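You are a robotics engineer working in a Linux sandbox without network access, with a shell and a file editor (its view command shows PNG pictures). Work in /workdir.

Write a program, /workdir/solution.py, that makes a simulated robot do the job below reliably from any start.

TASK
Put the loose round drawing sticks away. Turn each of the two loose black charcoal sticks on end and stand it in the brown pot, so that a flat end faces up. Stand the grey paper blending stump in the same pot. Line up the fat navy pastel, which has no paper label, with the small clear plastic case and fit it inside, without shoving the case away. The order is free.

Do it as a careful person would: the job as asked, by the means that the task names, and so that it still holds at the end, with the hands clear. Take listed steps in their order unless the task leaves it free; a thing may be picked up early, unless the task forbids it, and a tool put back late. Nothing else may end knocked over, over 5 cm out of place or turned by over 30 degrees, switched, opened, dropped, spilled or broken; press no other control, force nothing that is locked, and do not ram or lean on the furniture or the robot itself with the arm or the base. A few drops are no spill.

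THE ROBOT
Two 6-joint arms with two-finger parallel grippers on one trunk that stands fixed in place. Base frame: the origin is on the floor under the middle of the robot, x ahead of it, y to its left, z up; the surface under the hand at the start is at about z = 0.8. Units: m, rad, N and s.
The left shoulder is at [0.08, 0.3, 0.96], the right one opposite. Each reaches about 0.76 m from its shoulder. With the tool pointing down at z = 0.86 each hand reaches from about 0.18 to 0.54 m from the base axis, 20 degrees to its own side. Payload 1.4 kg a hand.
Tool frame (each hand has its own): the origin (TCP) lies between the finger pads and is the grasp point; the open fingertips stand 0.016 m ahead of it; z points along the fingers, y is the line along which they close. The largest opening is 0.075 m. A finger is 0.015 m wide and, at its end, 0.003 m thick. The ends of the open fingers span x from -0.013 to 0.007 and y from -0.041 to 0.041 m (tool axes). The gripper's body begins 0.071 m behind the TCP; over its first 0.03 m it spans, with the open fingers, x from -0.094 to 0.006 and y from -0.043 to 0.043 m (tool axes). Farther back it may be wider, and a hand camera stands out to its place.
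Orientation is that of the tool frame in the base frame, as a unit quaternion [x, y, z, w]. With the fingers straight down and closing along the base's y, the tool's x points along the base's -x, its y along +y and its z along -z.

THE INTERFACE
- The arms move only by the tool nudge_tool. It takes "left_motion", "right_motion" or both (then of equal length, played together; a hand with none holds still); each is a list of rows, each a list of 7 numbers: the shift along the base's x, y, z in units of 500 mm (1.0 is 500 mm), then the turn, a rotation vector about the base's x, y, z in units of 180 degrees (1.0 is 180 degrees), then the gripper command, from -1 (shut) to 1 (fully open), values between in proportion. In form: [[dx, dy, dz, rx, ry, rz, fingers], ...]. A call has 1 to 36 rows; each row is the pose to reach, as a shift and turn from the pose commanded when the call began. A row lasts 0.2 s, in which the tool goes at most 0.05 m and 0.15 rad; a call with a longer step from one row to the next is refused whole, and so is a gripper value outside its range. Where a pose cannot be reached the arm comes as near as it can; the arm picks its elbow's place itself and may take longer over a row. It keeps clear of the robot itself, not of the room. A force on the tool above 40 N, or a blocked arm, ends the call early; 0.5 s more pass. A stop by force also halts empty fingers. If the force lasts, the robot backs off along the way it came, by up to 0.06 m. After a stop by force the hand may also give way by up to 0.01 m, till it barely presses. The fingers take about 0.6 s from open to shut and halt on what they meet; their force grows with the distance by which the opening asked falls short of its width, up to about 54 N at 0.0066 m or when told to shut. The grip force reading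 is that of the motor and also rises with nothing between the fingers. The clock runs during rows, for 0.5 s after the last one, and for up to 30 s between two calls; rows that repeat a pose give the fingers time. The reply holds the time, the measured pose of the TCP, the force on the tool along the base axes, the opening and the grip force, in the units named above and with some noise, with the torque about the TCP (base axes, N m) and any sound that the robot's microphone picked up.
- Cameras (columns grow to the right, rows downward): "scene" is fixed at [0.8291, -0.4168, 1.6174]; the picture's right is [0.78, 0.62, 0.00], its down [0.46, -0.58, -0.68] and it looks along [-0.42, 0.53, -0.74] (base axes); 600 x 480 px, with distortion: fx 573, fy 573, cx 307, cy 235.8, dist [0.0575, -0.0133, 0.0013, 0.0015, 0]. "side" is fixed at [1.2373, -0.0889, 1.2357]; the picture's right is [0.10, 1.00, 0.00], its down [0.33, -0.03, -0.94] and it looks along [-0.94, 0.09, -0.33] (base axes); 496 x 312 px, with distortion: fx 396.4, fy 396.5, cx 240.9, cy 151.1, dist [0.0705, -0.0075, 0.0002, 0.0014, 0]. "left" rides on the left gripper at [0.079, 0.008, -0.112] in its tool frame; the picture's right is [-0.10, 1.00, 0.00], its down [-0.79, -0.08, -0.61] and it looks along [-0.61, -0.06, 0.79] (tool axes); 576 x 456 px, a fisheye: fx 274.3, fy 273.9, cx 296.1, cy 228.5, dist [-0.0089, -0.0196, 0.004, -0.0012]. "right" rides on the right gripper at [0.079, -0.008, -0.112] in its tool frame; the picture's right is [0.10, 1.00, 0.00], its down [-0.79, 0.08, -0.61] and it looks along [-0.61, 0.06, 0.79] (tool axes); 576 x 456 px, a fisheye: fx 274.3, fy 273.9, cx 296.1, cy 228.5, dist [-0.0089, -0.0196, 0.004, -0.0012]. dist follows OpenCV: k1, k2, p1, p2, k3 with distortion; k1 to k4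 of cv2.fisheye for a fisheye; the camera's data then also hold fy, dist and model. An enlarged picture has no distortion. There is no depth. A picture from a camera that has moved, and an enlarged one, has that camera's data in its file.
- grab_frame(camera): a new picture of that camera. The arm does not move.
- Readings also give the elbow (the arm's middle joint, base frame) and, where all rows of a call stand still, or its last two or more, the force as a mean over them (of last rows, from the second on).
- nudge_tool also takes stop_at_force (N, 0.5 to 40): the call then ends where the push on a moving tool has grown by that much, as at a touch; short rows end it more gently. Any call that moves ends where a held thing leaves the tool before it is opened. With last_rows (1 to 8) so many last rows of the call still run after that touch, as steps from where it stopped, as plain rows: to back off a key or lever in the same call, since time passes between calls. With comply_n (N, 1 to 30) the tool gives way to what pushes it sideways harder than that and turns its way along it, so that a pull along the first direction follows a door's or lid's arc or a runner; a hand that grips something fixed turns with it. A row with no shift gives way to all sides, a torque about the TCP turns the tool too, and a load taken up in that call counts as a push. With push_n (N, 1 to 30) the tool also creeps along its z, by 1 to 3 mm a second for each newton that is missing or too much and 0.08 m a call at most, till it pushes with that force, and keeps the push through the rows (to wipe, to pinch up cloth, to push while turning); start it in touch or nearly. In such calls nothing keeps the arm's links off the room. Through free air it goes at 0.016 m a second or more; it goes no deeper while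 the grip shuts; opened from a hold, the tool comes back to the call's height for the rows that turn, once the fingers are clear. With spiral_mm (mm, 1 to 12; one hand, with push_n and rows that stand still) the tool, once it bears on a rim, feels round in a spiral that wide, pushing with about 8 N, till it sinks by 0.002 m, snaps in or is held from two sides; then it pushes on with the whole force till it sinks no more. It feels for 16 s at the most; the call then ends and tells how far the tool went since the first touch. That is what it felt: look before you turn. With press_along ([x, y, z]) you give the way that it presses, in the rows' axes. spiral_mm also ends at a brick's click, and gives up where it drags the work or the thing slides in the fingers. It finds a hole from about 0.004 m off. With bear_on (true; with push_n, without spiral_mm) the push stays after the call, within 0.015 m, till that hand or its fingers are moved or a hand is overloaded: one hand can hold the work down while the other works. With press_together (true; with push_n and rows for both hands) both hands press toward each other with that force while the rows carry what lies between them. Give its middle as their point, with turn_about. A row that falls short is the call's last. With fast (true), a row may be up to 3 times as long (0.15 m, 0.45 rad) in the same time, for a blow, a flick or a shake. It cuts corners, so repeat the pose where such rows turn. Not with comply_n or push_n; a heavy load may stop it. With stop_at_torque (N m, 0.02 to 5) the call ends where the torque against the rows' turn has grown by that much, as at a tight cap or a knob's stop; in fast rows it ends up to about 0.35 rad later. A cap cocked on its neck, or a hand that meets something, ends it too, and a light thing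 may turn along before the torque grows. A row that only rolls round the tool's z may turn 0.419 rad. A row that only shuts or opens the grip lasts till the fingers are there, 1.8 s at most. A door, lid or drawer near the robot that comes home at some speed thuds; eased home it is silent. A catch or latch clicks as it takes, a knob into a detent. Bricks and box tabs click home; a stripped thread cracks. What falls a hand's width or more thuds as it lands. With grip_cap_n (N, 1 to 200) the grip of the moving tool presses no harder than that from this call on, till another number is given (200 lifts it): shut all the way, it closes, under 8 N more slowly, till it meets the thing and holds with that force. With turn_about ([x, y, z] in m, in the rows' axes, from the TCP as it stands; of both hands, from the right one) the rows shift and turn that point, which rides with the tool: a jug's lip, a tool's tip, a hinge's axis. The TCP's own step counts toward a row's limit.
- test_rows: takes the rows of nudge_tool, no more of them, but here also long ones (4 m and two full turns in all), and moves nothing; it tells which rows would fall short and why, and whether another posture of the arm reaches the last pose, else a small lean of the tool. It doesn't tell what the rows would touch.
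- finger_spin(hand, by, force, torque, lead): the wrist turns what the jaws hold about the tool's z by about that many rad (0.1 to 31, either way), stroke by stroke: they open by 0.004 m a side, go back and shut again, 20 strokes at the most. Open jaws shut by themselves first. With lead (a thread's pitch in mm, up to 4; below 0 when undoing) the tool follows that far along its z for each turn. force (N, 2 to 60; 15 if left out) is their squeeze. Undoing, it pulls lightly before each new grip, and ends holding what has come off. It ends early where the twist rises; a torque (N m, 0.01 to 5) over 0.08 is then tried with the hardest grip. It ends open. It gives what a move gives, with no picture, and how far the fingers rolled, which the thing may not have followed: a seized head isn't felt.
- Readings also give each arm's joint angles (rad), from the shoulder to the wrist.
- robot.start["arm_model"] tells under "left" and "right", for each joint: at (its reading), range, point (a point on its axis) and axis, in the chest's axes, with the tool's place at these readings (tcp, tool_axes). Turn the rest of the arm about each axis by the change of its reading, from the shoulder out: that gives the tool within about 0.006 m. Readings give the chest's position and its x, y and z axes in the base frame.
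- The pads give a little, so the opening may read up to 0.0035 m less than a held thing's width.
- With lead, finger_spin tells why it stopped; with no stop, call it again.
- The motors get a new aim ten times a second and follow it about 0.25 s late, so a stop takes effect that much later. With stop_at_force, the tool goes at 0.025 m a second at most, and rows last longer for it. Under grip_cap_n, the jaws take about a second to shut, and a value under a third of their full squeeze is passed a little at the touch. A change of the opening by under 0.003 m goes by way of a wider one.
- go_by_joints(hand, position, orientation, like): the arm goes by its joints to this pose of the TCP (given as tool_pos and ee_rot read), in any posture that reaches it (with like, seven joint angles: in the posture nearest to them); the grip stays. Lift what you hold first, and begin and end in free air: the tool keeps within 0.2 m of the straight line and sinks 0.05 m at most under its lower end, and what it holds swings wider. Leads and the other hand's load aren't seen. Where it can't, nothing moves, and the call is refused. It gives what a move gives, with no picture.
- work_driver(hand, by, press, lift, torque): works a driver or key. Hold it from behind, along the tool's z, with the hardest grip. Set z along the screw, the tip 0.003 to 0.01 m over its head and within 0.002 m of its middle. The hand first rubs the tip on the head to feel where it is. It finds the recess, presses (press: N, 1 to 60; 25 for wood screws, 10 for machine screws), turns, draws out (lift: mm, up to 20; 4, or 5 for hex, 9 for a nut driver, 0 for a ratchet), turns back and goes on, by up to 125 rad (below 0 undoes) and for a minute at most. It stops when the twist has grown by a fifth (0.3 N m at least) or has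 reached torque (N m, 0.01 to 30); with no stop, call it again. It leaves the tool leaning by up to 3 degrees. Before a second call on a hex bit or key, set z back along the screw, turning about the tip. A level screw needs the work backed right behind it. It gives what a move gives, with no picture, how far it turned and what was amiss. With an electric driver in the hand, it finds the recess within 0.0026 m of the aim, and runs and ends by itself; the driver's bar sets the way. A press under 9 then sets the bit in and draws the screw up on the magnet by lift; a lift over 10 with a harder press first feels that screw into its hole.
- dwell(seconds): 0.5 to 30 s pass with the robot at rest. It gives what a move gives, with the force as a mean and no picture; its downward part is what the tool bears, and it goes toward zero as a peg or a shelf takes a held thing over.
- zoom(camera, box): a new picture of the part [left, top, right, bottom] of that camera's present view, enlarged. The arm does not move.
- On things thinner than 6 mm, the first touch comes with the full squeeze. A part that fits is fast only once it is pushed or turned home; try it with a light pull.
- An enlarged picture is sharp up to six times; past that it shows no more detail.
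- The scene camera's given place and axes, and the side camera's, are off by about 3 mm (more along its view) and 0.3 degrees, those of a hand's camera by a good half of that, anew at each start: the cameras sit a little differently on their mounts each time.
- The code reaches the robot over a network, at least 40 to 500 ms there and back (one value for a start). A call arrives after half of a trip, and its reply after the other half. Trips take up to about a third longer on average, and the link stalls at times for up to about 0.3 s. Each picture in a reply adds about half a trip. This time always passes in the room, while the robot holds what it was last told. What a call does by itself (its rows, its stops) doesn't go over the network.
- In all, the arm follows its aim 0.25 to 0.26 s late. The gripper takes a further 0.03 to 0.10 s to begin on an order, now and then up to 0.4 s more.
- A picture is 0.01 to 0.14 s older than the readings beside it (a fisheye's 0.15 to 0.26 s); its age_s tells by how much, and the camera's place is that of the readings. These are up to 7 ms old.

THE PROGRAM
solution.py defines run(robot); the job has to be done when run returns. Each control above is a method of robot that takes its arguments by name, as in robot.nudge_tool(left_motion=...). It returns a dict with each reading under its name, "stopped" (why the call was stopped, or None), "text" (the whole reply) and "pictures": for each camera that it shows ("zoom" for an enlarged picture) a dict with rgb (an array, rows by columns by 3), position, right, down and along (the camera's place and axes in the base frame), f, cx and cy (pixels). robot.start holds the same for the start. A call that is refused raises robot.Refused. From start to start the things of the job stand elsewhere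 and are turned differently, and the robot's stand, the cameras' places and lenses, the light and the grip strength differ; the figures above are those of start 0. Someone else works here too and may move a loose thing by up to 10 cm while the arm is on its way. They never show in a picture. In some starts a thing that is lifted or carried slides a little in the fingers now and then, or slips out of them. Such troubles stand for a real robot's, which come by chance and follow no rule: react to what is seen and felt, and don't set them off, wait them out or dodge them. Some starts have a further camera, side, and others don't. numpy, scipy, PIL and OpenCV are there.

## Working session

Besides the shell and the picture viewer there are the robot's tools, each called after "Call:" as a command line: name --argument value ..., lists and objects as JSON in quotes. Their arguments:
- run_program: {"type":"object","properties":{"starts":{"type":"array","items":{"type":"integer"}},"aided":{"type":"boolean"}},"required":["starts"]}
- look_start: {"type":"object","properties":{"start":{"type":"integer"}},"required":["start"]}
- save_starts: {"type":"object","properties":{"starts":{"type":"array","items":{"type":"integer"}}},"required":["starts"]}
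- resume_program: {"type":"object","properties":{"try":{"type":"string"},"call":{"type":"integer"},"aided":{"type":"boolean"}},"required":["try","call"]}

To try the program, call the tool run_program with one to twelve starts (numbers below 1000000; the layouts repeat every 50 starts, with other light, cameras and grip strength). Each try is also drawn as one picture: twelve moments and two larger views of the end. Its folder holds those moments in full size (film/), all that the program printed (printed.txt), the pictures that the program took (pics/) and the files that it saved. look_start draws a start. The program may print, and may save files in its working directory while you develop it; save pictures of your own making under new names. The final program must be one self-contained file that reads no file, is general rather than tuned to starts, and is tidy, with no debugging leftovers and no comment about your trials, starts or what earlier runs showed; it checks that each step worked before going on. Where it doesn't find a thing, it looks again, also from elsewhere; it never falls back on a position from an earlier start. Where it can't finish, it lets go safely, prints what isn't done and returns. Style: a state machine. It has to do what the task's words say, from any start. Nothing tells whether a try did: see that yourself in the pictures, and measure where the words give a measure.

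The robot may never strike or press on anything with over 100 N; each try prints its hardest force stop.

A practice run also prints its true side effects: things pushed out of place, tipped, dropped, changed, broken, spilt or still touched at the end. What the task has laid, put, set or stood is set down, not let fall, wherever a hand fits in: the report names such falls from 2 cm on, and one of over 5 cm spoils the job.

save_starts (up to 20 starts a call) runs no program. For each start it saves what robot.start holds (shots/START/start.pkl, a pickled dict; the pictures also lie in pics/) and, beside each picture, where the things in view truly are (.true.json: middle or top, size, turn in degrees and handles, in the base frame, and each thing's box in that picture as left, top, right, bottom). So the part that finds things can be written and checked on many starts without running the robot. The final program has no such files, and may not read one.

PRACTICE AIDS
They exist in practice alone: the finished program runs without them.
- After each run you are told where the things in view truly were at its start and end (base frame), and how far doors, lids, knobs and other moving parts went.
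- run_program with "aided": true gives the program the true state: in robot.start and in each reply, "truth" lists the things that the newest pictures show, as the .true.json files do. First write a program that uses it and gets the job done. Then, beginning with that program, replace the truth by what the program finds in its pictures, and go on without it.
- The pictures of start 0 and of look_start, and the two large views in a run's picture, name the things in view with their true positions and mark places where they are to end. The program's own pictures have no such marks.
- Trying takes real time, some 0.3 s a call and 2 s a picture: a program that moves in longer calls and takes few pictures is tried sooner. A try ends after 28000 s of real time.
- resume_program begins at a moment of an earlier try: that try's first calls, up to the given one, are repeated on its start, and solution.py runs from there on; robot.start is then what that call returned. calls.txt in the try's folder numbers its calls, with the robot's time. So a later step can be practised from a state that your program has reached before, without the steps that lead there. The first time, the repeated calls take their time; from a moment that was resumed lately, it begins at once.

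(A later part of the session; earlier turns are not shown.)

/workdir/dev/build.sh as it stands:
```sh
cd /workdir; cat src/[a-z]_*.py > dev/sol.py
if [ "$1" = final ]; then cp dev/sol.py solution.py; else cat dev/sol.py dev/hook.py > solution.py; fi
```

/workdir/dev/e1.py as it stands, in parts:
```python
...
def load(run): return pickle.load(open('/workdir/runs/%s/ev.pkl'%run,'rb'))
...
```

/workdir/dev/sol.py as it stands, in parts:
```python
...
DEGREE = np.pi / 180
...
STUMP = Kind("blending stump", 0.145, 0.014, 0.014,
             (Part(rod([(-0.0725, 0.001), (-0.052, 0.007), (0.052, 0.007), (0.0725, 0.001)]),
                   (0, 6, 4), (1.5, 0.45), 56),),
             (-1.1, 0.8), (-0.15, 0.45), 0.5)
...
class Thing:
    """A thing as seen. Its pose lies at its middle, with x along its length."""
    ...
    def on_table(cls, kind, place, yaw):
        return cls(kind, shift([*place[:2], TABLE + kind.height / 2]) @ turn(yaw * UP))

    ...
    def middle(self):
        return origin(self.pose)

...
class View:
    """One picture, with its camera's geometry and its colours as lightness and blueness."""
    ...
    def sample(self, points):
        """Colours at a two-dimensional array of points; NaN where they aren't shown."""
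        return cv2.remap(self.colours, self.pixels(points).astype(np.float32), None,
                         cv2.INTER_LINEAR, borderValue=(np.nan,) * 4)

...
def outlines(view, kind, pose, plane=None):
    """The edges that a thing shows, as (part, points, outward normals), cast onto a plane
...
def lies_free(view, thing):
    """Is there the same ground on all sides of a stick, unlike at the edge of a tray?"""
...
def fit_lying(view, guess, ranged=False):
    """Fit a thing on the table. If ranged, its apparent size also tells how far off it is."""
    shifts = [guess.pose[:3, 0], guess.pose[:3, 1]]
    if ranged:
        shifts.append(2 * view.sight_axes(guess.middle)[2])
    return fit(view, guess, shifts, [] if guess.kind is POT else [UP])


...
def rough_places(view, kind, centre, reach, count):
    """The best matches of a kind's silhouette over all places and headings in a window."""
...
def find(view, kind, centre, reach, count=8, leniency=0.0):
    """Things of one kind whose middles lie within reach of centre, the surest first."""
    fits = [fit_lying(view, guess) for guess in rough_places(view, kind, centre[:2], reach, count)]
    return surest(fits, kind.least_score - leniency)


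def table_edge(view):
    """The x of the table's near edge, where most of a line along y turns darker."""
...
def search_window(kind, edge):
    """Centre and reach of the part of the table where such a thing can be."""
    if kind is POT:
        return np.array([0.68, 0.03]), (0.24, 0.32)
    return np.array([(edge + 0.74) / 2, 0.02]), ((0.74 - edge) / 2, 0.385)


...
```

View /workdir/runs/061_start1063/film.png

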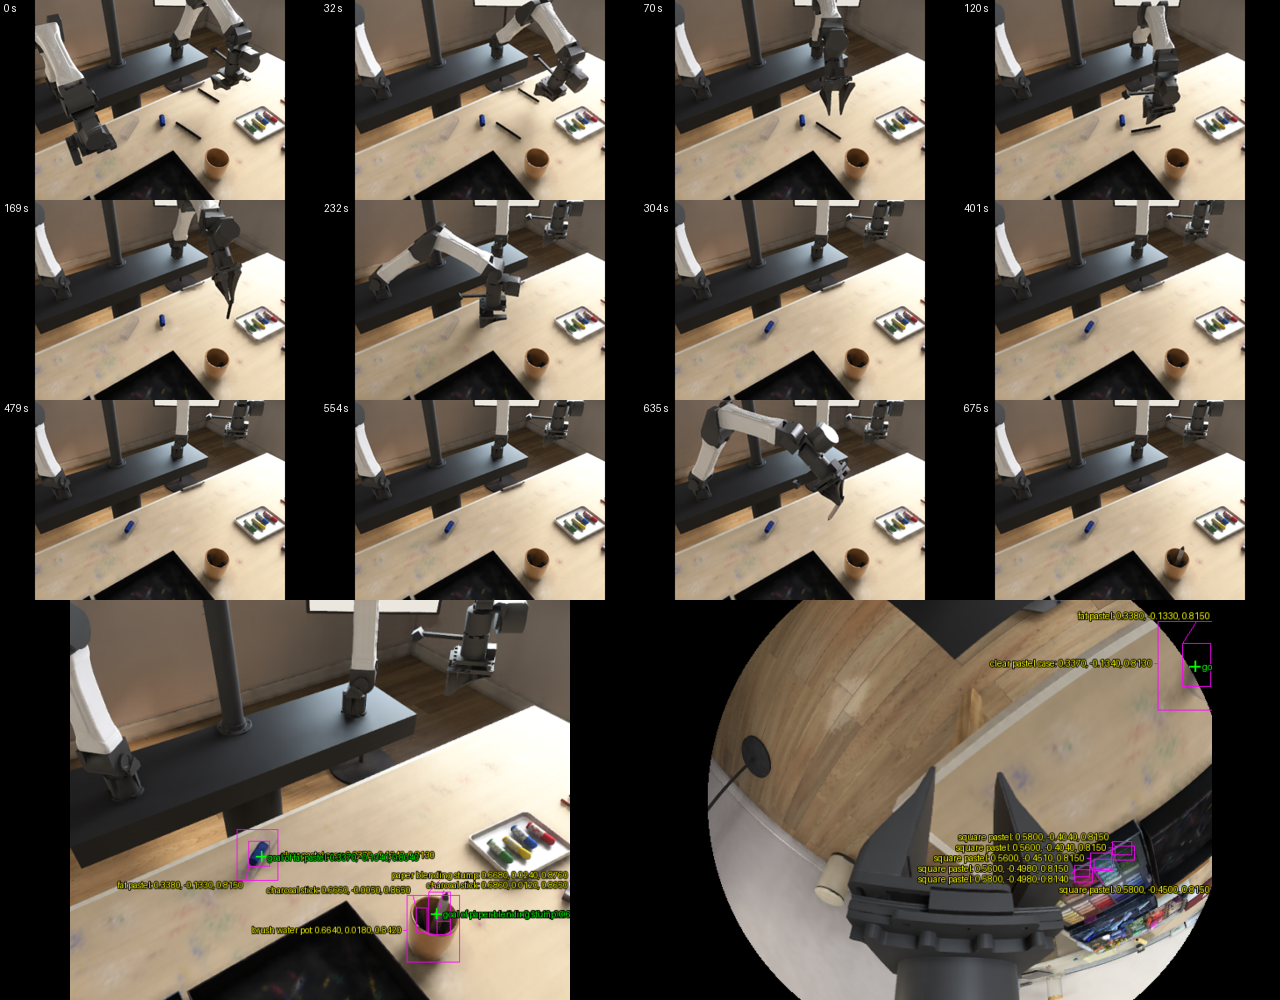

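```bash
cd /workdir/runs && ls 061_start1063 061_start1063/film; head -30 061_start1063/calls.txt; for d in 061_*; do echo $d $(grep -c go_by_joints $d/calls.txt) $(cat $d/printed.txt | tr '\n' ' '); done
```

```text
061_start1063:
calls.txt
film
film.png
pics
printed.txt
solution.py

061_start1063/film:
00_0s.png
01_32s.png
02_70s.png
03_120s.png
04_169s.png
05_232s.png
06_304s.png
07_401s.png
08_479s.png
09_554s.png
10_635s.png
11_675s.png
1 4.8 s nudge_tool
2 5.5 s go_by_joints
3 10.8 s nudge_tool
4 11.6 s go_by_joints
5 11.7 s grab_frame
6 12.5 s zoom
7 14.9 s zoom
8 15.3 s zoom
9 15.8 s zoom
10 16.2 s zoom
11 17.6 s zoom
12 17.8 s zoom
13 18.9 s zoom
14 20.2 s zoom
15 21.2 s zoom
16 22.3 s zoom
17 23.3 s zoom
18 24.4 s grab_frame
19 32.4 s nudge_tool
20 32.5 s grab_frame
21 35.3 s nudge_tool
22 36.2 s nudge_tool
23 37.2 s nudge_tool
24 37.2 s grab_frame
25 38.5 s nudge_tool
26 39.4 s nudge_tool
27 41.6 s nudge_tool
28 41.6 s grab_frame
29 47.0 s nudge_tool
30 48.8 s nudge_tool
061_start1052 8 Everything is put away.
061_start1056 6 Everything is put away.
061_start1063 16 Everything is put away.
061_start1067 6 Everything is put away.
061_start1070 6 Everything is put away.
061_start1074 8 Everything is put away.
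061_start1079 8 Everything is put away.
061_start1081 8 Everything is put away.
061_start1085 6 Everything is put away.
061_start1091 6 Everything is put away.
061_start1094 7 Everything is put away.
061_start1098 6 Everything is put away.
```

```bash
cd /workdir/runs && awk '{printf "%s:%s:%s  ", $1,$2,substr($4,1,5)} END{print ""}' 061_start1063/calls.txt | fold -w 200; ls 061_start1063/pics | grep png | tr '\n' ' ' | fold -w 200
```

```text
1:4.8:nudge  2:5.5:go_by  3:10.8:nudge  4:11.6:go_by  5:11.7:grab_  6:12.5:zoom  7:14.9:zoom  8:15.3:zoom  9:15.8:zoom  10:16.2:zoom  11:17.6:zoom  12:17.8:zoom  13:18.9:zoom  14:20.2:zoom  15:21.2:zo
om  16:22.3:zoom  17:23.3:zoom  18:24.4:grab_  19:32.4:nudge  20:32.5:grab_  21:35.3:nudge  22:36.2:nudge  23:37.2:nudge  24:37.2:grab_  25:38.5:nudge  26:39.4:nudge  27:41.6:nudge  28:41.6:grab_  29:
47.0:nudge  30:48.8:nudge  31:48.9:grab_  32:53.0:nudge  33:55.0:nudge  34:56.9:nudge  35:58.7:nudge  36:60.3:nudge  37:61.4:nudge  38:62.4:nudge  39:63.3:nudge  40:64.3:nudge  41:65.3:nudge  42:69.8:
nudge  43:75.8:nudge  44:76.6:go_by  45:76.6:grab_  46:77.2:zoom  47:78.9:zoom  48:79.2:zoom  49:80.8:zoom  50:81.0:zoom  51:82.1:zoom  52:91.6:nudge  53:91.7:grab_  54:95.2:nudge  55:96.2:nudge  56:9
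6.2:grab_  57:99.8:nudge  58:100.8:nudge  59:100.8:grab_  60:102.3:nudge  61:103.7:nudge  62:106.3:nudge  63:111.5:nudge  64:114.0:nudge  65:115.0:nudge  66:116.0:nudge  67:116.9:nudge  68:117.9:nudge
  69:120.2:nudge  70:127.2:nudge  71:128.0:go_by  72:128.0:grab_  73:128.8:zoom  74:130.5:zoom  75:130.8:zoom  76:131.2:zoom  77:131.5:zoom  78:133.7:zoom  79:134.0:zoom  80:135.7:zoom  81:137.6:zoom 
 82:138.9:zoom  83:148.0:nudge  84:148.0:grab_  85:148.1:grab_  86:151.0:nudge  87:152.0:nudge  88:152.9:nudge  89:153.0:grab_  90:153.0:grab_  91:156.2:nudge  92:157.2:nudge  93:157.2:grab_  94:157.3
:grab_  95:158.7:nudge  96:159.7:nudge  97:161.8:nudge  98:161.9:grab_  99:162.0:grab_  100:169.0:nudge  101:170.7:nudge  102:170.8:grab_  103:176.0:nudge  104:179.0:nudge  105:180.9:nudge  106:182.9:
nudge  107:184.7:nudge  108:185.8:nudge  109:187.0:nudge  110:187.9:nudge  111:188.9:nudge  112:189.8:nudge  113:190.8:nudge  114:195.4:nudge  115:201.2:nudge  116:201.9:go_by  117:202.0:grab_  118:20
2.7:zoom  119:205.0:zoom  120:205.3:zoom  121:205.7:zoom  122:207.5:zoom  123:207.8:zoom  124:208.9:zoom  125:210.3:zoom  126:211.4:zoom  127:219.6:nudge  128:219.6:grab_  129:219.7:grab_  130:222.7:n
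udge  131:224.8:nudge  132:224.9:grab_  133:227.2:nudge  134:229.2:nudge  135:229.3:grab_  136:229.4:grab_  137:231.7:nudge  138:233.8:nudge  139:233.9:grab_  140:233.9:grab_  141:236.7:nudge  142:239
.3:nudge  143:244.9:nudge  144:245.0:grab_  145:248.0:nudge  146:250.0:nudge  147:250.0:grab_  148:252.9:nudge  149:254.9:nudge  150:256.6:nudge  151:256.7:grab_  152:258.6:nudge  153:259.6:nudge  154
:260.9:nudge  155:261.7:nudge  156:263.6:nudge  157:263.7:grab_  158:270.4:nudge  159:271.2:go_by  160:271.2:grab_  161:272.0:zoom  162:274.7:zoom  163:275.0:zoom  164:275.4:zoom  165:275.7:zoom  166:
276.8:zoom  167:278.2:zoom  168:283.5:nudge  169:283.5:grab_  170:283.6:grab_  171:286.4:nudge  172:287.4:nudge  173:288.3:nudge  174:288.4:grab_  175:288.5:grab_  176:294.7:nudge  177:295.4:nudge  17
8:297.6:nudge  179:302.7:nudge  180:303.5:go_by  181:303.6:grab_  182:304.3:zoom  183:306.6:zoom  184:306.9:zoom  185:307.3:zoom  186:307.7:zoom  187:308.9:zoom  188:310.3:zoom  189:317.8:nudge  190:3
17.9:grab_  191:324.2:nudge  192:324.9:go_by  193:325.0:grab_  194:325.8:zoom  195:328.2:zoom  196:328.6:zoom  197:329.0:zoom  198:330.1:zoom  199:331.4:zoom  200:338.3:nudge  201:338.4:grab_  202:338
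.5:grab_  203:342.1:nudge  204:343.1:nudge  205:343.1:grab_  206:343.2:grab_  207:349.5:nudge  208:350.4:nudge  209:352.4:nudge  210:359.0:nudge  211:359.8:go_by  212:359.8:grab_  213:360.7:zoom  214:
363.1:zoom  215:363.5:zoom  216:363.9:zoom  217:365.1:zoom  218:366.3:zoom  219:366.7:zoom  220:368.3:zoom  221:369.9:zoom  222:371.5:zoom  223:380.0:nudge  224:380.1:grab_  225:380.2:grab_  226:383.3
:nudge  227:384.3:nudge  228:385.2:nudge  229:385.3:grab_  230:385.4:grab_  231:391.6:nudge  232:392.6:nudge  233:394.5:nudge  234:400.5:nudge  235:401.3:go_by  236:401.3:grab_  237:402.1:zoom  238:40
4.7:zoom  239:405.0:zoom  240:405.4:zoom  241:405.8:zoom  242:406.8:zoom  243:408.1:zoom  244:408.4:zoom  245:409.9:zoom  246:411.6:zoom  247:413.3:zoom  248:414.7:zoom  249:416.4:zoom  250:418.0:grab
_  251:427.3:nudge  252:427.3:grab_  253:434.0:nudge  254:434.8:go_by  255:434.9:grab_  256:435.7:zoom  257:438.1:zoom  258:438.5:zoom  259:438.9:zoom  260:439.2:zoom  261:440.3:zoom  262:441.4:zoom  
263:441.8:zoom  264:443.3:zoom  265:452.2:nudge  266:452.2:grab_  267:452.3:grab_  268:455.4:nudge  269:456.4:nudge  270:457.3:nudge  271:458.3:nudge  272:458.4:grab_  273:458.4:grab_  274:461.9:nudge
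  275:462.9:nudge  276:462.9:grab_  277:463.0:grab_  278:469.2:nudge  279:470.5:nudge  280:472.4:nudge  281:478.4:nudge  282:479.2:go_by  283:479.2:grab_  284:480.0:zoom  285:482.6:zoom  286:483.0:zoo
m  287:483.4:zoom  288:483.7:zoom  289:484.8:zoom  290:486.2:zoom  291:486.5:zoom  292:488.0:zoom  293:496.8:nudge  294:496.9:grab_  295:497.0:grab_  296:500.1:nudge  297:501.0:nudge  298:502.0:nudge 
 299:503.0:nudge  300:503.0:grab_  301:503.1:grab_  302:509.5:nudge  303:510.4:nudge  304:512.4:nudge  305:518.4:nudge  306:519.1:go_by  307:519.2:grab_  308:519.9:zoom  309:522.5:zoom  310:522.9:zoom
  311:523.2:zoom  312:523.6:zoom  313:524.7:zoom  314:525.9:zoom  315:533.6:nudge  316:533.6:grab_  317:533.7:grab_  318:536.7:nudge  319:537.6:nudge  320:537.7:grab_  321:537.8:grab_  322:544.0:nudge
  323:544.9:nudge  324:546.9:nudge  325:553.1:nudge  326:553.8:go_by  327:553.9:grab_  328:554.7:zoom  329:557.3:zoom  330:557.6:zoom  331:558.0:zoom  332:558.3:zoom  333:559.4:zoom  334:560.7:zoom  3
35:561.0:zoom  336:562.6:zoom  337:564.1:zoom  338:565.6:zoom  339:574.1:nudge  340:574.2:grab_  341:574.2:grab_  342:577.5:nudge  343:578.5:nudge  344:578.5:grab_  345:578.6:grab_  346:581.8:nudge  3
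47:583.1:nudge  348:585.3:nudge  349:589.8:nudge  350:592.2:nudge  351:593.1:nudge  352:594.1:nudge  353:596.5:nudge  354:602.6:nudge  355:603.4:go_by  356:603.5:grab_  357:604.3:zoom  358:606.7:zoom 
 359:607.7:zoom  360:609.1:zoom  361:616.6:nudge  362:616.6:grab_  363:616.7:grab_  364:620.0:nudge  365:620.9:nudge  366:621.9:nudge  367:622.0:grab_  368:625.0:nudge  369:625.8:nudge  370:627.9:nudg
e  371:628.0:grab_  372:635.3:nudge  373:637.0:nudge  374:637.1:grab_  375:642.3:nudge  376:645.2:nudge  377:647.2:nudge  378:649.2:nudge  379:650.9:nudge  380:651.9:nudge  381:652.8:nudge  382:654.0:
nudge  383:655.0:nudge  384:655.9:nudge  385:656.9:nudge  386:657.9:nudge  387:662.4:nudge  388:669.0:nudge  389:669.8:go_by  390:669.8:grab_  391:670.6:zoom  392:673.6:zoom  393:674.8:zoom  
000_left.png 000_right.png 000_scene.png 000_side.png 007_scene.png 008_zoom.png 009_zoom.png 010_zoom.png 011_zoom.png 012_zoom.png 013_zoom.png 015_zoom.png 016_zoom.png 017_zoom.png 018_zoom.png 01
9_zoom.png 020_zoom.png 022_side.png 025_left.png 029_left.png 034_left.png 038_left.png 057_scene.png 058_zoom.png 059_zoom.png 060_zoom.png 061_zoom.png 062_zoom.png 063_zoom.png 067_left.png 070_le
ft.png 074_left.png 091_scene.png 092_zoom.png 093_zoom.png 094_zoom.png 095_zoom.png 096_zoom.png 097_zoom.png 098_zoom.png 099_zoom.png 101_zoom.png 102_zoom.png 105_left.png 106_left.png 110_left.p
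ng 111_left.png 115_left.png 116_left.png 120_left.png 121_left.png 125_left.png 143_scene.png 144_zoom.png 145_zoom.png 146_zoom.png 147_zoom.png 148_zoom.png 149_zoom.png 150_zoom.png 151_zoom.png 1
52_zoom.png 155_right.png 156_right.png 159_right.png 162_right.png 163_right.png 167_right.png 168_right.png 173_right.png 176_right.png 180_right.png 187_right.png 190_scene.png 191_zoom.png 192_zoo
m.png 193_zoom.png 194_zoom.png 195_zoom.png 196_zoom.png 197_zoom.png 199_left.png 200_left.png 205_left.png 206_left.png 213_scene.png 214_zoom.png 215_zoom.png 216_zoom.png 217_zoom.png 218_zoom.pn
g 219_zoom.png 220_zoom.png 222_left.png 226_scene.png 227_zoom.png 228_zoom.png 229_zoom.png 230_zoom.png 231_zoom.png 232_zoom.png 234_left.png 235_left.png 239_left.png 240_left.png 246_scene.png 2
47_zoom.png 248_zoom.png 249_zoom.png 250_zoom.png 251_zoom.png 252_zoom.png 253_zoom.png 254_zoom.png 255_zoom.png 256_zoom.png 259_left.png 260_left.png 264_left.png 265_left.png 272_scene.png 273_z
oom.png 274_zoom.png 275_zoom.png 276_zoom.png 277_zoom.png 278_zoom.png 279_zoom.png 280_zoom.png 281_zoom.png 282_zoom.png 283_zoom.png 284_zoom.png 285_zoom.png 286_side.png 289_left.png 292_scene.
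png 293_zoom.png 294_zoom.png 295_zoom.png 296_zoom.png 297_zoom.png 298_zoom.png 299_zoom.png 300_zoom.png 301_zoom.png 303_left.png 304_left.png 310_left.png 311_left.png 314_left.png 315_left.png 3
21_scene.png 322_zoom.png 323_zoom.png 324_zoom.png 325_zoom.png 326_zoom.png 327_zoom.png 328_zoom.png 329_zoom.png 330_zoom.png 332_left.png 333_left.png 338_left.png 339_left.png 346_scene.png 347_
zoom.png 348_zoom.png 349_zoom.png 350_zoom.png 351_zoom.png 352_zoom.png 353_zoom.png 355_left.png 356_left.png 359_left.png 360_left.png 367_scene.png 368_zoom.png 369_zoom.png 370_zoom.png 371_zoom
.png 372_zoom.png 373_zoom.png 374_zoom.png 375_zoom.png 376_zoom.png 377_zoom.png 378_zoom.png 380_left.png 381_left.png 384_left.png 385_left.png 397_scene.png 398_zoom.png 399_zoom.png 400_zoom.png
 401_zoom.png 403_right.png 404_right.png 408_right.png 412_right.png 416_right.png 433_scene.png 434_zoom.png 435_zoom.png 436_zoom.png 
```

```bash
cd /workdir/runs/061_start1063/pics && python3 -c "
from PIL import Image, ImageDraw
n=['200','206','222','235','240','260','265','289','304','311','315','333','339','356','360','381']
im=Image.new('RGB',(4*432,4*342))
for i,k in enumerate(n):
    p=Image.open(k+'_left.png').convert('RGB').resize((432,342)); ImageDraw.Draw(p).text((4,4),k,fill='yellow'); im.paste(p,(i%4*432,i//4*342))
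im.save('/tmp/m.png')"; cat /workdir/dev/e2.py | head -60; cat /workdir/dev/hook.py
```

```text
from e1 import *
ims=[]
for a in sys.argv[1:]:
    run,n=a.split(':'); e=[e for e in load(run) if e.get('pic',{}).get('n')==int(n)][0]; img=show(e); cv2.putText(img,a,(10,30),0,1,(0,0,255),2); ims.append(img)
    if e['tag']=='near':
        v=view_of(e); ex=Thing(K[e['exp'][0]],e['exp'][1])
        print(a,[('%s s%.2f free%d'%(np.round((t.middle-ex.middle)*1000),t.score,lies_free(v,t))) for t in [fit_lying(v,g,True) for g in rough_places(v,ex.kind,ex.middle[:2],(0.03,0.03),3)]])
h=max(i.shape[0] for i in ims); w=max(i.shape[1] for i in ims); ims=[cv2.copyMakeBorder(i,0,h-i.shape[0],0,w-i.shape[1],0) for i in ims]
c=1 if len(ims)==1 else 2 if len(ims)<=4 else 3
while len(ims)%c: ims.append(np.zeros_like(ims[0]))
out=np.vstack([np.hstack(ims[i:i+c]) for i in range(0,len(ims),c)]); f=min(1,1600/out.shape[1]); cv2.imwrite('/tmp/e.png',cv2.resize(out,None,fx=f,fy=f,interpolation=cv2.INTER_AREA))


# ======================= development hook (not part of the final program)
import pickle as _pk, time as _time, traceback as _tb, sys as _sys
_CALLS=open('moves.txt','w'); _LOG=open('log.txt','w'); _EV=[]; _S={'truth':[], 't':0,'n':0,'job':None,'npic':0}
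_N={CHARCOAL:'charcoal stick',STUMP:'paper blending stump',PASTEL:'fat pastel',CASE:'clear pastel case',POT:'brush water pot'}
def L(*a): print(*a,file=_LOG,flush=True)
def mm(v): return ','.join('%.0f'%(1000*x) for x in v)
def mm1(v): return ','.join('%.1f'%(1000*x) for x in v)
def _true(kind,at):
    c=[t for t in _S['truth'] if t['name']==_N[kind] and 'centre' in t]
    return min(c,key=lambda t:np.linalg.norm(np.array(t['centre'])-at),default=None)
def _ts(kind,at):
    t=_true(kind,at)
    return '' if t is None else ' T[%s %s y%.0f t%s%s]'%(kind.name[:2],mm(t['centre']),t.get('yaw',0),t.get('tilt',t.get('tilt_deg','')),' f%.0f'%(1000*t['foot_top_z'][0]) if kind in STICKS and 'foot_top_z' in t else '')
def TH(t): return 'None' if t is None else '%s %s y%.0f s%.2f'%(t.kind.name[:2],mm(t.middle),t.yaw/DEGREE,t.score)
class _R:
    def __init__(s,r): s._r=r; s.start=r.start; s.Refused=r.Refused; _S['truth']=r.start.get('truth',[])
    def __getattr__(s,n):
        f=getattr(s._r,n)
        def g(**k):
            r=f(**k); _S['n']+=1
            if r.get('truth'): _S['truth']=r['truth']
            _S['t']=r.get('time',_S['t'])
            for p in r.get('pictures',{}).values(): p['n']=_S['n']
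            if n=='nudge_tool':
                sd='left' if 'left_motion' in k else 'right'; rows=k[sd+'_motion']; p=np.array(r[sd+'_tool_pos']); q=_S.get(sd,np.array(s.start[sd+'_tool_pos'])); _S[sd]=p
                print('#%d t%.1f %s %s rows%d cmd %s got %s at %s F %s'%(_S['n'],r['time'],'<'.join([x for x in (_sys._getframe(i).f_code.co_name for i in range(2,7)) if x not in ('<genexpr>','play','g','_g')][:3]),sd[0],len(rows),mm(np.array(rows[-1][:3])*0.5),mm(p-q),mm(p),np.round(r[sd+'_ft_force']).astype(int)),_held(),'|','el%.2f'%r[sd+'_joint angles'][3],'G%.0f'%r[sd+'_grasp_force'],' / '.join(x for x in r['text'].split('\n') if not x.startswith(('left_','right_','time','chest','truth')) and 'joints allow' not in x)[:400],file=_CALLS,flush=True)
            if r.get('stopped'): L('   STOPPED',r['stopped']); print('STOP',_S['n'],r['stopped'][:80])
            if 'sound' in r or 'heard' in r.get('text',''): L('   SOUND',r.get('sound'),r['text'][-120:])
            return r
        return g
def _wrap(owner,name,after):
    f=getattr(owner,name)
    def g(*a,**k):
        r=f(*a,**k)
        try: after(r,*a,**k)
        except Exception: L('hook error',_tb.format_exc()[-300:])
        return r
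    setattr(owner,name,g)
def _ev(tag,view,things,**k):
    _EV.append(dict(tag=tag,pic=view.picture,eye=view.eye,nan=np.packbits(np.isnan(view.colours[...,0])),things=[(t.kind.name,t.pose,t.score) for t in things if t],truth=_S['truth'],**k))
class _G:
    def __getattr__(s,n): return globals()[n]
    def __setattr__(s,n,v): globals()[n]=v
_M=_G()
def _a(r,view,exp,*a,**k):
    L('  near #%d'%view.picture['n'],TH(r),'d',mm1(r.middle-exp.middle) if r else '',_ts(exp.kind,exp.middle)); _ev('near',view,[r],exp=(exp.kind.name,exp.pose))
_wrap(_M,'near',_a)
_fh=follow_held
def follow_held(view,pose,held):
    v0=View(view.picture); v0.eye=view.eye; v0.colours=view.colours.copy()
    r=_fh(view,pose,held); w=Thing(r.kind,pose@r.pose,r.score); t=_true(r.kind,w.middle); o=''
    if t: o=' true-in-tool '+mm((np.array(t['centre'])-origin(pose))@pose[:3,:3])+' wt%.0f'%(np.arcsin(abs(w.pose[2,0]))/DEGREE)
    L('  held #%d'%view.picture['n'],mm1(held.middle),'->',mm1(r.middle),'b%.0f->%.0f'%tuple(np.arctan2(h.pose[2,0],np.hypot(h.pose[0,0],h.pose[1,0]))/DEGREE for h in (held,r)),'s%.2f'%r.score,o,_ts(r.kind,w.middle))
    _ev('held',v0,[w],tool=pose,exp=(held.kind.name,held.pose)); return r
def _a(r,view,exp,*a,**k):
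    L('  pot #%d'%view.picture['n'],TH(r),'d',mm(r.middle-exp.middle) if r else '','tilt',np.round(r.pose[:2,2]/DEGREE,1) if r else '',_ts(POT,exp.middle)); _ev('pot',view,[r],exp=(exp.kind.name,exp.pose))
_wrap(_M,'sight_pot',_a)
_wrap(_M,'has_gained',lambda r,a,b:(L('  gained',r),_EV.append(dict(tag='gain',a=np.float16(a),b=np.float16(b),r=r))))
def _held():
    j=_S['job']; o=''
    if j and j.held is not None and j.plan:
        at=carry(j.arm.pose,[j.held.middle])[0]; o=_ts(j.held.kind,at)+_ts(POT if j.held.kind in STICKS else CASE,at)
    return o
def _a(r,arm,pose,*a,**k): L('  swing' if not a or not isinstance(a[0],float) else '  settle','#%d'%_S['n'],arm.side[0],r,'to',mm(origin(pose)),'miss',mm1(arm.miss(pose)),'gap%.1f'%(1000*arm.gap))
_wrap(Arm,'swing',_a); _wrap(Arm,'settle',_a)
_wrap(Arm,'touch_table',lambda r,arm,pose:L('  touch #%d'%_S['n'],r,'misread %.1f'%(1000*arm.misread),'miss',mm1(arm.miss(pose))))
_wrap(Arm,'lower',lambda r,arm,*a:L('  lower #%d left %.1f'%(_S['n'],1000*r),_held()))
_rw=Arm.relieve_wrist
def _rel(arm):
    b,l,h=arm.joints[3],arm.aim[3]-arm.joints[3],tip_height(arm.pose,arm.gap)
    if l>0.07 and b>0.9: L('  WRIST #%d %s bend %.2f lag %.2f h %.0f el %.2f'%(_S['n'],arm.side[0],b,l,1000*h,arm.joints[2]))
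    _rw(arm)
Arm.relieve_wrist=_rel
_wrap(Job,'peer_at_case',lambda r,j:L('  peer',TH(r)))
_wrap(Arm,'wiggle',lambda r,arm,*a:L('  wiggle #%d'%_S['n'],mm(origin(arm.pose)),_held()))
def _a(r,view,exp,*a,**k):
    L('  case #%d'%view.picture['n'],TH(r),_ts(CASE,exp.middle)); _ev('case',view,[r],exp=(exp.kind.name,exp.pose))
_wrap(_M,'sight_case',_a)
_sf=Arm.set_fingers
def _set(arm,o,*a):
    b=_held() if o else ''; _sf(arm,o,*a); L('  fingers #%d'%_S['n'],'%.0f gap %.1f'%(1000*o,1000*arm.gap),'at',mm(origin(arm.pose)),b,'=>',_held())
Arm.set_fingers=_set
_go=Arm.go
def _g(arm,*p,**k):
    r=_go(arm,*p,**k)
    if _sys._getframe(1).f_code.co_name not in ('settle','touch_table','rise','lower') or _sys._getframe(2).f_code.co_name in('stand','insert') and _sys._getframe(1).f_code.co_name=='rise': L('  go #%d'%_S['n'],'miss',mm1(arm.miss(p[-1])),_held())
    return r
Arm.go=_g
_wrap(Job,'spot',lambda r,j,scene,kind,*a:L('  spot',kind.name[:2],' | '.join(TH(t) for t in r)))
_wrap(Job,'enlarge',lambda r,j,scene,p:_ev('zoom',r,[],at=p.mean(0)))
_wrap(Job,'grab',lambda r,j,c:_ev(c,r,[]))
def _a(r,j):
    if r is None: return
    p=_true(PASTEL,j.seen.middle); c=_true(CASE,j.seen.middle); o=''
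    if p and c:
        y=np.radians(c['yaw']); y+=np.pi*(np.cos(y-j.seen.yaw)<0)
        o='true '+mm((np.array(p['centre'])-c['centre']-UP*0.002)@turn(y*UP)[:3,:3])+' ct%s'%c.get('tilt')
    L('  GAUGE',mm1(r),o)
_wrap(Job,'gauge',_a)
def _st(name):
    f=getattr(Job,name)
    def g(j):
        _S['job']=j; L('%s #%d t=%.0f'%(name.upper(),_S['n'],_S['t'])); _S.setdefault('seq',[]).append(name[:2]); r=f(j)
        if name=='choose' and r is State.APPROACH:
            p=j.plan; g=p.grasp; L('  plan',TH(p.thing),g.side,'b%.0f r%.0f cost %.1f'%(g.lean/DEGREE,g.roll/DEGREE,p.cost),'via '+TH(p.stopover) if p.stopover else '')
        if name=='align' and j.stowing: L('  stowing b%.0f r%.0f cost %.1f'%(j.stowing.lean/DEGREE,j.stowing.roll/DEGREE,j.stowing.cost))
        if name=='survey': L('  edge %.3f'%j.world.edge,'stood',len(j.stood),'boxed',j.boxed,'things',len(j.world.things))
        return r
    setattr(Job,name,g)
for _n in ('survey','choose','approach','grip','stand','align','insert','relocate','lay','finish'): _st(_n)
_run=run
def run(robot):
    try: _run(_R(robot))
    except Exception: L(_tb.format_exc()); print(_tb.format_exc()[-600:])
    finally:
        print(' '.join(s for s in _S.get('seq',[]) if s not in('su','ch','fi')),'t=%.0f'%_S['t']); _pk.dump(_EV,open('ev.pkl','wb'))
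```

View /tmp/m.png

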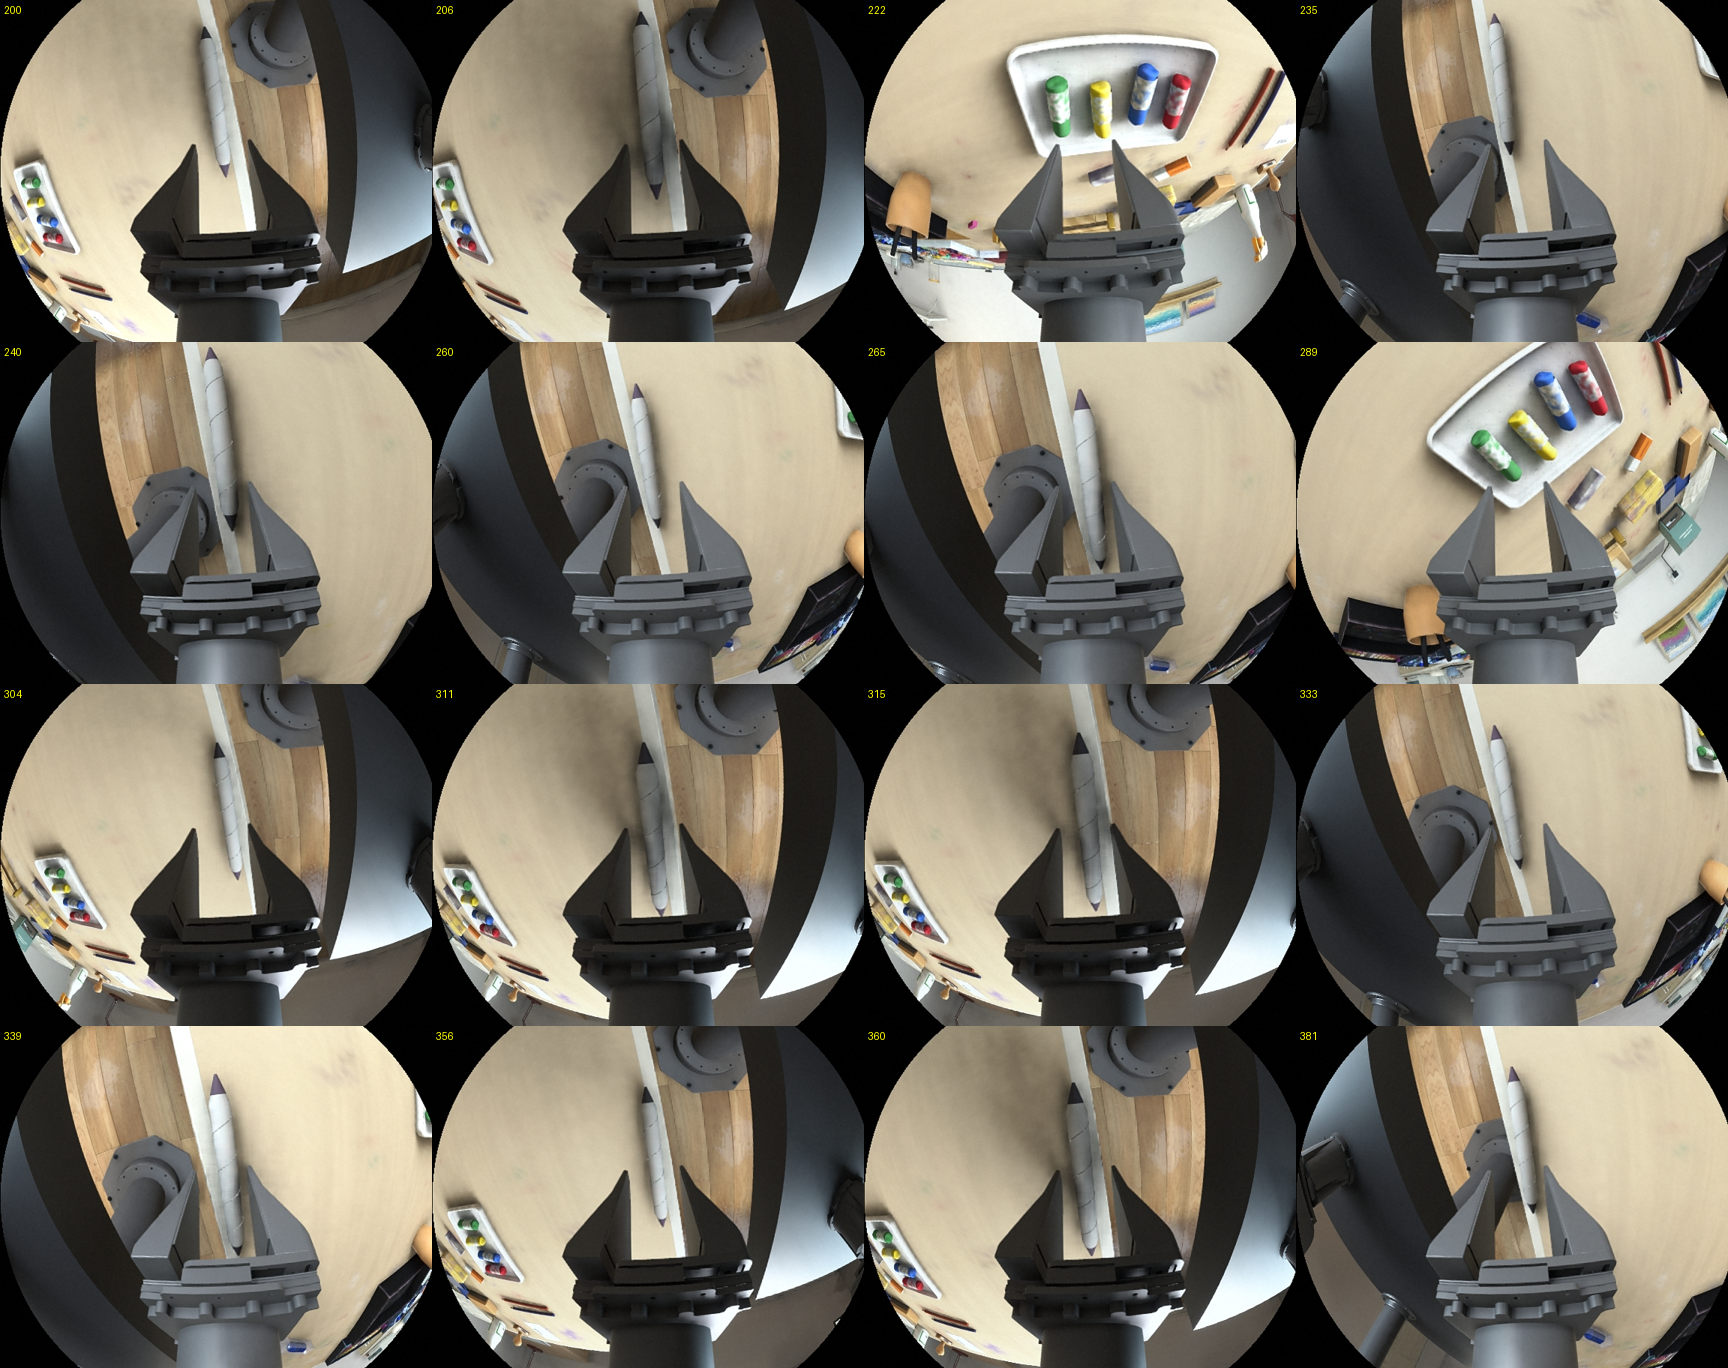

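```bash
cd /workdir/dev && cat ../runs/061_start1063/pics/206_left.json; echo; cat > r1.py <<'E'
import json,sys
from sol import *
from PIL import Image
def pic(run,name):
    d=json.load(open(f'../runs/{run}/pics/{name}.json')); d['rgb']=np.array(Image.open(f'../runs/{run}/pics/{name}.png').convert('RGB')); return d
if __name__=='__main__':
    exp=Thing.on_table(STUMP,(0.265,0.25),86*DEGREE)
    for n in ['200','206','235','240','260','265','304','311','315','333','339','356','360']:
        v=View(pic('061_start1063',n+'_left'))
        fits=sorted([fit_lying(v,g,True) for g in rough_places(v,STUMP,exp.middle[:2],(0.04,0.04),3)],key=lambda t:-t.score)
        t=fits[0]
        _, spots, normals = outlines(v, t.kind, t.pose)[0]
        ring = v.sample(spots + normals * np.array([0.008, 0.014])[:, None, None]); ring = ring[np.isfinite(ring[..., 0])]
        ground = np.median(ring[ring[:, 0] >= np.median(ring[:, 0])], 0)
        print(n,np.round((t.middle-exp.middle)*1000),'s%.2f'%t.score,'free',lies_free(v,t),'%.2f'%(np.abs(ring - ground) < (0.8, 0.2)).all(-1).mean())
    for n in ['007','190','213','226','246','272','292']:
        v=View(pic('061_start1063',n+'_scene')); e=table_edge(v)
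        print(n,'edge %.3f'%e,[(np.round(t.middle*1000)[:2].tolist(),round(t.score,2),bool(lies_free(v,t))) for t in find(v,STUMP,*search_window(STUMP,e),leniency=0.15)[:4]])
E
python3 r1.py
```

```text
{"position": [0.2655, 0.2598, 0.9543], "right": [-0.996, 0.0803, -0.0391], "down": [0.0681, 0.9663, 0.2484], "along": [0.0578, 0.2447, -0.9679], "f": 274.3, "cx": 296.1, "cy": 228.5, "fy": 273.9, "dist": [-0.0089, -0.0196, 0.004, -0.0012], "model": "fisheye", "age_s": 0.17}
200 [ 6. -7.  4.] s0.81 free True 0.99
206 [ 9. -4.  3.] s0.85 free True 0.90
235 [-11.  11.  -0.] s0.79 free True 0.88
240 [-10.  12.  -3.] s0.70 free True 0.75
260 [-8.  7. -5.] s0.80 free True 0.84
265 [-4.  9. -6.] s0.83 free True 0.76
304 [ 1. -4. -5.] s0.78 free True 0.91
311 [-16.  -4.   1.] s0.48 free False 0.53
315 [ 2. -2. -7.] s0.85 free True 0.83
333 [-7.  8. -6.] s0.81 free True 0.90
339 [-3.  9. -7.] s0.84 free True 0.81
356 [-0. -3. -3.] s0.77 free True 1.00
360 [ 4. -2. -4.] s0.84 free True 0.91
007 edge 0.246 [([598.0, 257.0], 0.63, True), ([260.0, 243.0], 0.57, True), ([600.0, 294.0], 0.55, True), ([554.0, 339.0], 0.52, True)]
190 edge 0.246 [([598.0, 256.0], 0.63, True), ([600.0, 291.0], 0.58, True), ([553.0, 340.0], 0.47, True), ([259.0, 245.0], 0.36, True)]
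213 edge 0.246 [([596.0, 256.0], 0.65, True), ([259.0, 244.0], 0.58, True), ([600.0, 291.0], 0.57, True), ([553.0, 339.0], 0.49, True)]
226 edge 0.246 [([598.0, 256.0], 0.64, True), ([600.0, 291.0], 0.57, True), ([259.0, 244.0], 0.37, True)]
246 edge 0.246 [([598.0, 256.0], 0.64, True), ([600.0, 293.0], 0.56, True), ([258.0, 244.0], 0.54, True)]
272 edge 0.246 [([596.0, 256.0], 0.64, True), ([600.0, 291.0], 0.57, True), ([259.0, 244.0], 0.57, True), ([553.0, 339.0], 0.35, True)]
292 edge 0.246 [([598.0, 256.0], 0.62, True), ([600.0, 291.0], 0.57, True), ([260.0, 243.0], 0.41, True), ([553.0, 339.0], 0.36, True)]
```

```bash
cd /workdir && cp dev/cand_061.py dev/good_061.py && cp -r src dev/src_061 && sh dev/build.sh && tail -3 solution.py
```

```text
    except Exception: L(_tb.format_exc()); print(_tb.format_exc()[-600:])
    finally:
        print(' '.join(s for s in _S.get('seq',[]) if s not in('su','ch','fi')),'t=%.0f'%_S['t']); _pk.dump(_EV,open('ev.pkl','wb'))
```

Call:
run_program --starts '[1063]' --aided true

```text
start 1063: the program ran to its end; ended at 356 s after 205 calls; force stops 0; side effects: none; picture: runs/062_start1063/film.png
truly, at the start (base frame, m): charcoal stick middle [0.473, 0.058, 0.805], turned -166.0 degrees; brush water pot middle [0.664, 0.018, 0.842], turned 160.0 degrees; charcoal stick middle [0.355, 0.271, 0.805], turned 9.0 degrees; paper blending stump middle [0.265, 0.25, 0.807], turned 86.0 degrees; fat pastel middle [0.377, -0.002, 0.811], turned 150.0 degrees; clear case top [0.339, -0.132, 0.804], turned 126.0 degrees; clear pastel case middle [0.339, -0.132, 0.813], turned 126.0 degrees; square pastel middle [0.56, -0.404, 0.815], turned -90.0 degrees; green working pastel middle [0.594, 0.277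, 0.812], turned -7.0 degrees; blue working pastel middle [0.594, 0.349, 0.812], turned -7.0 degrees; square pastel middle [0.58, -0.404, 0.815], turned -89.0 degrees; yellow working pastel middle [0.606, 0.313, 0.812], turned -1.0 degrees; pastel dish middle [0.6, 0.33, 0.807], turned -94.0 degrees; square pastel middle [0.56, -0.451, 0.815], turned -90.0 degrees; square pastel middle [0.6, -0.403, 0.815], turned -90.0 degrees; red working pastel middle [0.606, 0.385, 0.812], turned -1.0 degrees
truly, at the end (base frame, m): charcoal stick middle [0.664, 0.0, 0.863], turned 113.0 degrees; brush water pot middle [0.664, 0.018, 0.842], turned 160.0 degrees; charcoal stick middle [0.683, 0.016, 0.862], turned -58.0 degrees; paper blending stump middle [0.673, 0.008, 0.866], turned -62.0 degrees; fat pastel middle [0.337, -0.133, 0.815], turned 128.0 degrees; clear case top [0.337, -0.133, 0.804], turned 128.0 degrees; square pastel middle [0.56, -0.451, 0.815], turned -90.0 degrees; square pastel middle [0.56, -0.498, 0.815], turned -89.0 degrees; square pastel middle [0.56, -0.404, 0.815], turned -90.0 degrees; square pastel middle [0.56, -0.544, 0.815], turned -90.0 degrees; clear pastel case middle [0.337, -0.133, 0.813], turned 128.0 degrees; square pastel middle [0.58, -0.45, 0.815], turned -90.0 degrees; square pastel middle [0.58, -0.498, 0.814], turned -90.0 degrees; square pastel middle [0.56, -0.592, 0.815], turned -90.0 degrees; square pastel middle [0.58, -0.404, 0.815], turned -89.0 degrees; square pastel middle [0.58, -0.545, 0.814], turned -90.0 degrees
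Everything is put away.
ap gr st ap gr la ap gr st ap gr al in ap gr st t=353
```

```bash
cd /workdir && cat > solution.py <<'E'
def run(robot):
    print(robot.start["text"][:1500])
    for t in robot.start.get("truth", []):
        if "stump" in t["name"]: print(t)
    robot.grab_frame(camera="left"); robot.grab_frame(camera="side")
E
```

```text
(no output)
```

Call:
resume_program --try "061_start1063" --call 176 --aided true

```text
start 1063: the program ran to its end; ended at 295 s after 2 calls; force stops 0; side effects: none; picture: runs/063_start1063/film.png
truly, at the start (base frame, m): charcoal stick middle [0.473, 0.058, 0.805], turned -166.0 degrees; brush water pot middle [0.664, 0.018, 0.842], turned 160.0 degrees; charcoal stick middle [0.355, 0.271, 0.805], turned 9.0 degrees; paper blending stump middle [0.265, 0.25, 0.807], turned 86.0 degrees; fat pastel middle [0.377, -0.002, 0.811], turned 150.0 degrees; clear case top [0.339, -0.132, 0.804], turned 126.0 degrees; clear pastel case middle [0.339, -0.132, 0.813], turned 126.0 degrees; square pastel middle [0.56, -0.404, 0.815], turned -90.0 degrees; green working pastel middle [0.594, 0.277, 0.812], turned -7.0 degrees; blue working pastel middle [0.594, 0.349, 0.812], turned -7.0 degrees; square pastel middle [0.58, -0.404, 0.815], turned -89.0 degrees; yellow working pastel middle [0.606, 0.313, 0.812], turned -1.0 degrees; pastel dish middle [0.6, 0.33, 0.807], turned -94.0 degrees; square pastel middle [0.56, -0.451, 0.815], turned -90.0 degrees; square pastel middle [0.6, -0.403, 0.815], turned -90.0 degrees; red working pastel middle [0.606, 0.385, 0.812], turned -1.0 degrees
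truly, at the end (base frame, m): charcoal stick middle [0.666, -0.005, 0.865], turned 76.0 degrees; brush water pot middle [0.664, 0.018, 0.842], turned 160.0 degrees; charcoal stick middle [0.683, 0.013, 0.863], turned -37.0 degrees; paper blending stump middle [0.265, 0.25, 0.807], turned 86.0 degrees; fat pastel middle [0.338, -0.133, 0.815], turned 126.0 degrees; clear case top [0.337, -0.134, 0.804], turned 125.0 degrees; green working pastel middle [0.594, 0.277, 0.812], turned -7.0 degrees; blue working pastel middle [0.594, 0.349, 0.812], turned -7.0 degrees; pastel dish middle [0.6, 0.33, 0.807], turned -94.0 degrees; yellow working pastel middle [0.606, 0.313, 0.812], turned -1.0 degrees; red working pastel middle [0.606, 0.385, 0.812], turned -1.0 degrees; square pastel middle [0.56, -0.451, 0.815], turned -90.0 degrees; square pastel middle [0.56, -0.498, 0.815], turned -89.0 degrees; square pastel middle [0.56, -0.404, 0.815], turned -90.0 degrees; square pastel middle [0.56, -0.544, 0.815], turned -90.0 degrees; clear pastel case middle [0.337, -0.134, 0.813], turned 125.0 degrees
time: 294.7
left_tool_pos: [0.2731, 0.2881, 0.8197]
left_ee_rot: [-0.691, 0.693, -0.148, -0.143]
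left_ft_force: [-3.4, 4.1, 11.8]
left_mean force: [-2.38, 3.55, 11.14]
left_torque: [0.17, -0.29, 0.03]
left_finger_gap: 0.0333
left_grasp_force: 16.0
left_joint angles: [-0.422, 0.227, 0.0, 2.436, 0.649, 1.192, 1.112]
left_elbow: [0.1329, 0.3332, 1.217]
right_tool_pos: [0.2199, -0.4696, 0.9518]
right_ee_rot: [0.389, 0.921, 0.002, 0.003]
right_ft_force: [-1.0, -0.9, 1.3]
right_mean force: [-0.4, 0.25, 1.07]
right_torque: [0.04, -0.02, 0.03]
right_finger_gap: 0.0374
right_grasp_force: 0.0
right_joint angles: [-0.815, 0.023, 0.0, 1.915, 1.201, 1.566, -0.016]
right_elbow: [0.0781, -0.319, 1.2239]
left joints allow a turn about the tool's z of: [3.491, -0.873]
chest position: [-0.0002, -0.0001, 0.9599]
chest axes: [[1.0, 0.0, 0.0002], [0.0, 1.0, 0.0], [-0.0002, 0.0, 1.0]]
{'name': 'paper blending stump', 'centre': [0.265, 0.25, 0.807], 'size': [0.145, 0.014, 0.014], 'yaw': 86.0, 'tilt': 0, 'foot_top_z': [0.8, 0.814]}
```

```bash
cd /workdir && cp dev/good_061.py solution.py; ls runs | tail -3
```

```text
061_start1098
062_start1063
063_start1063
```

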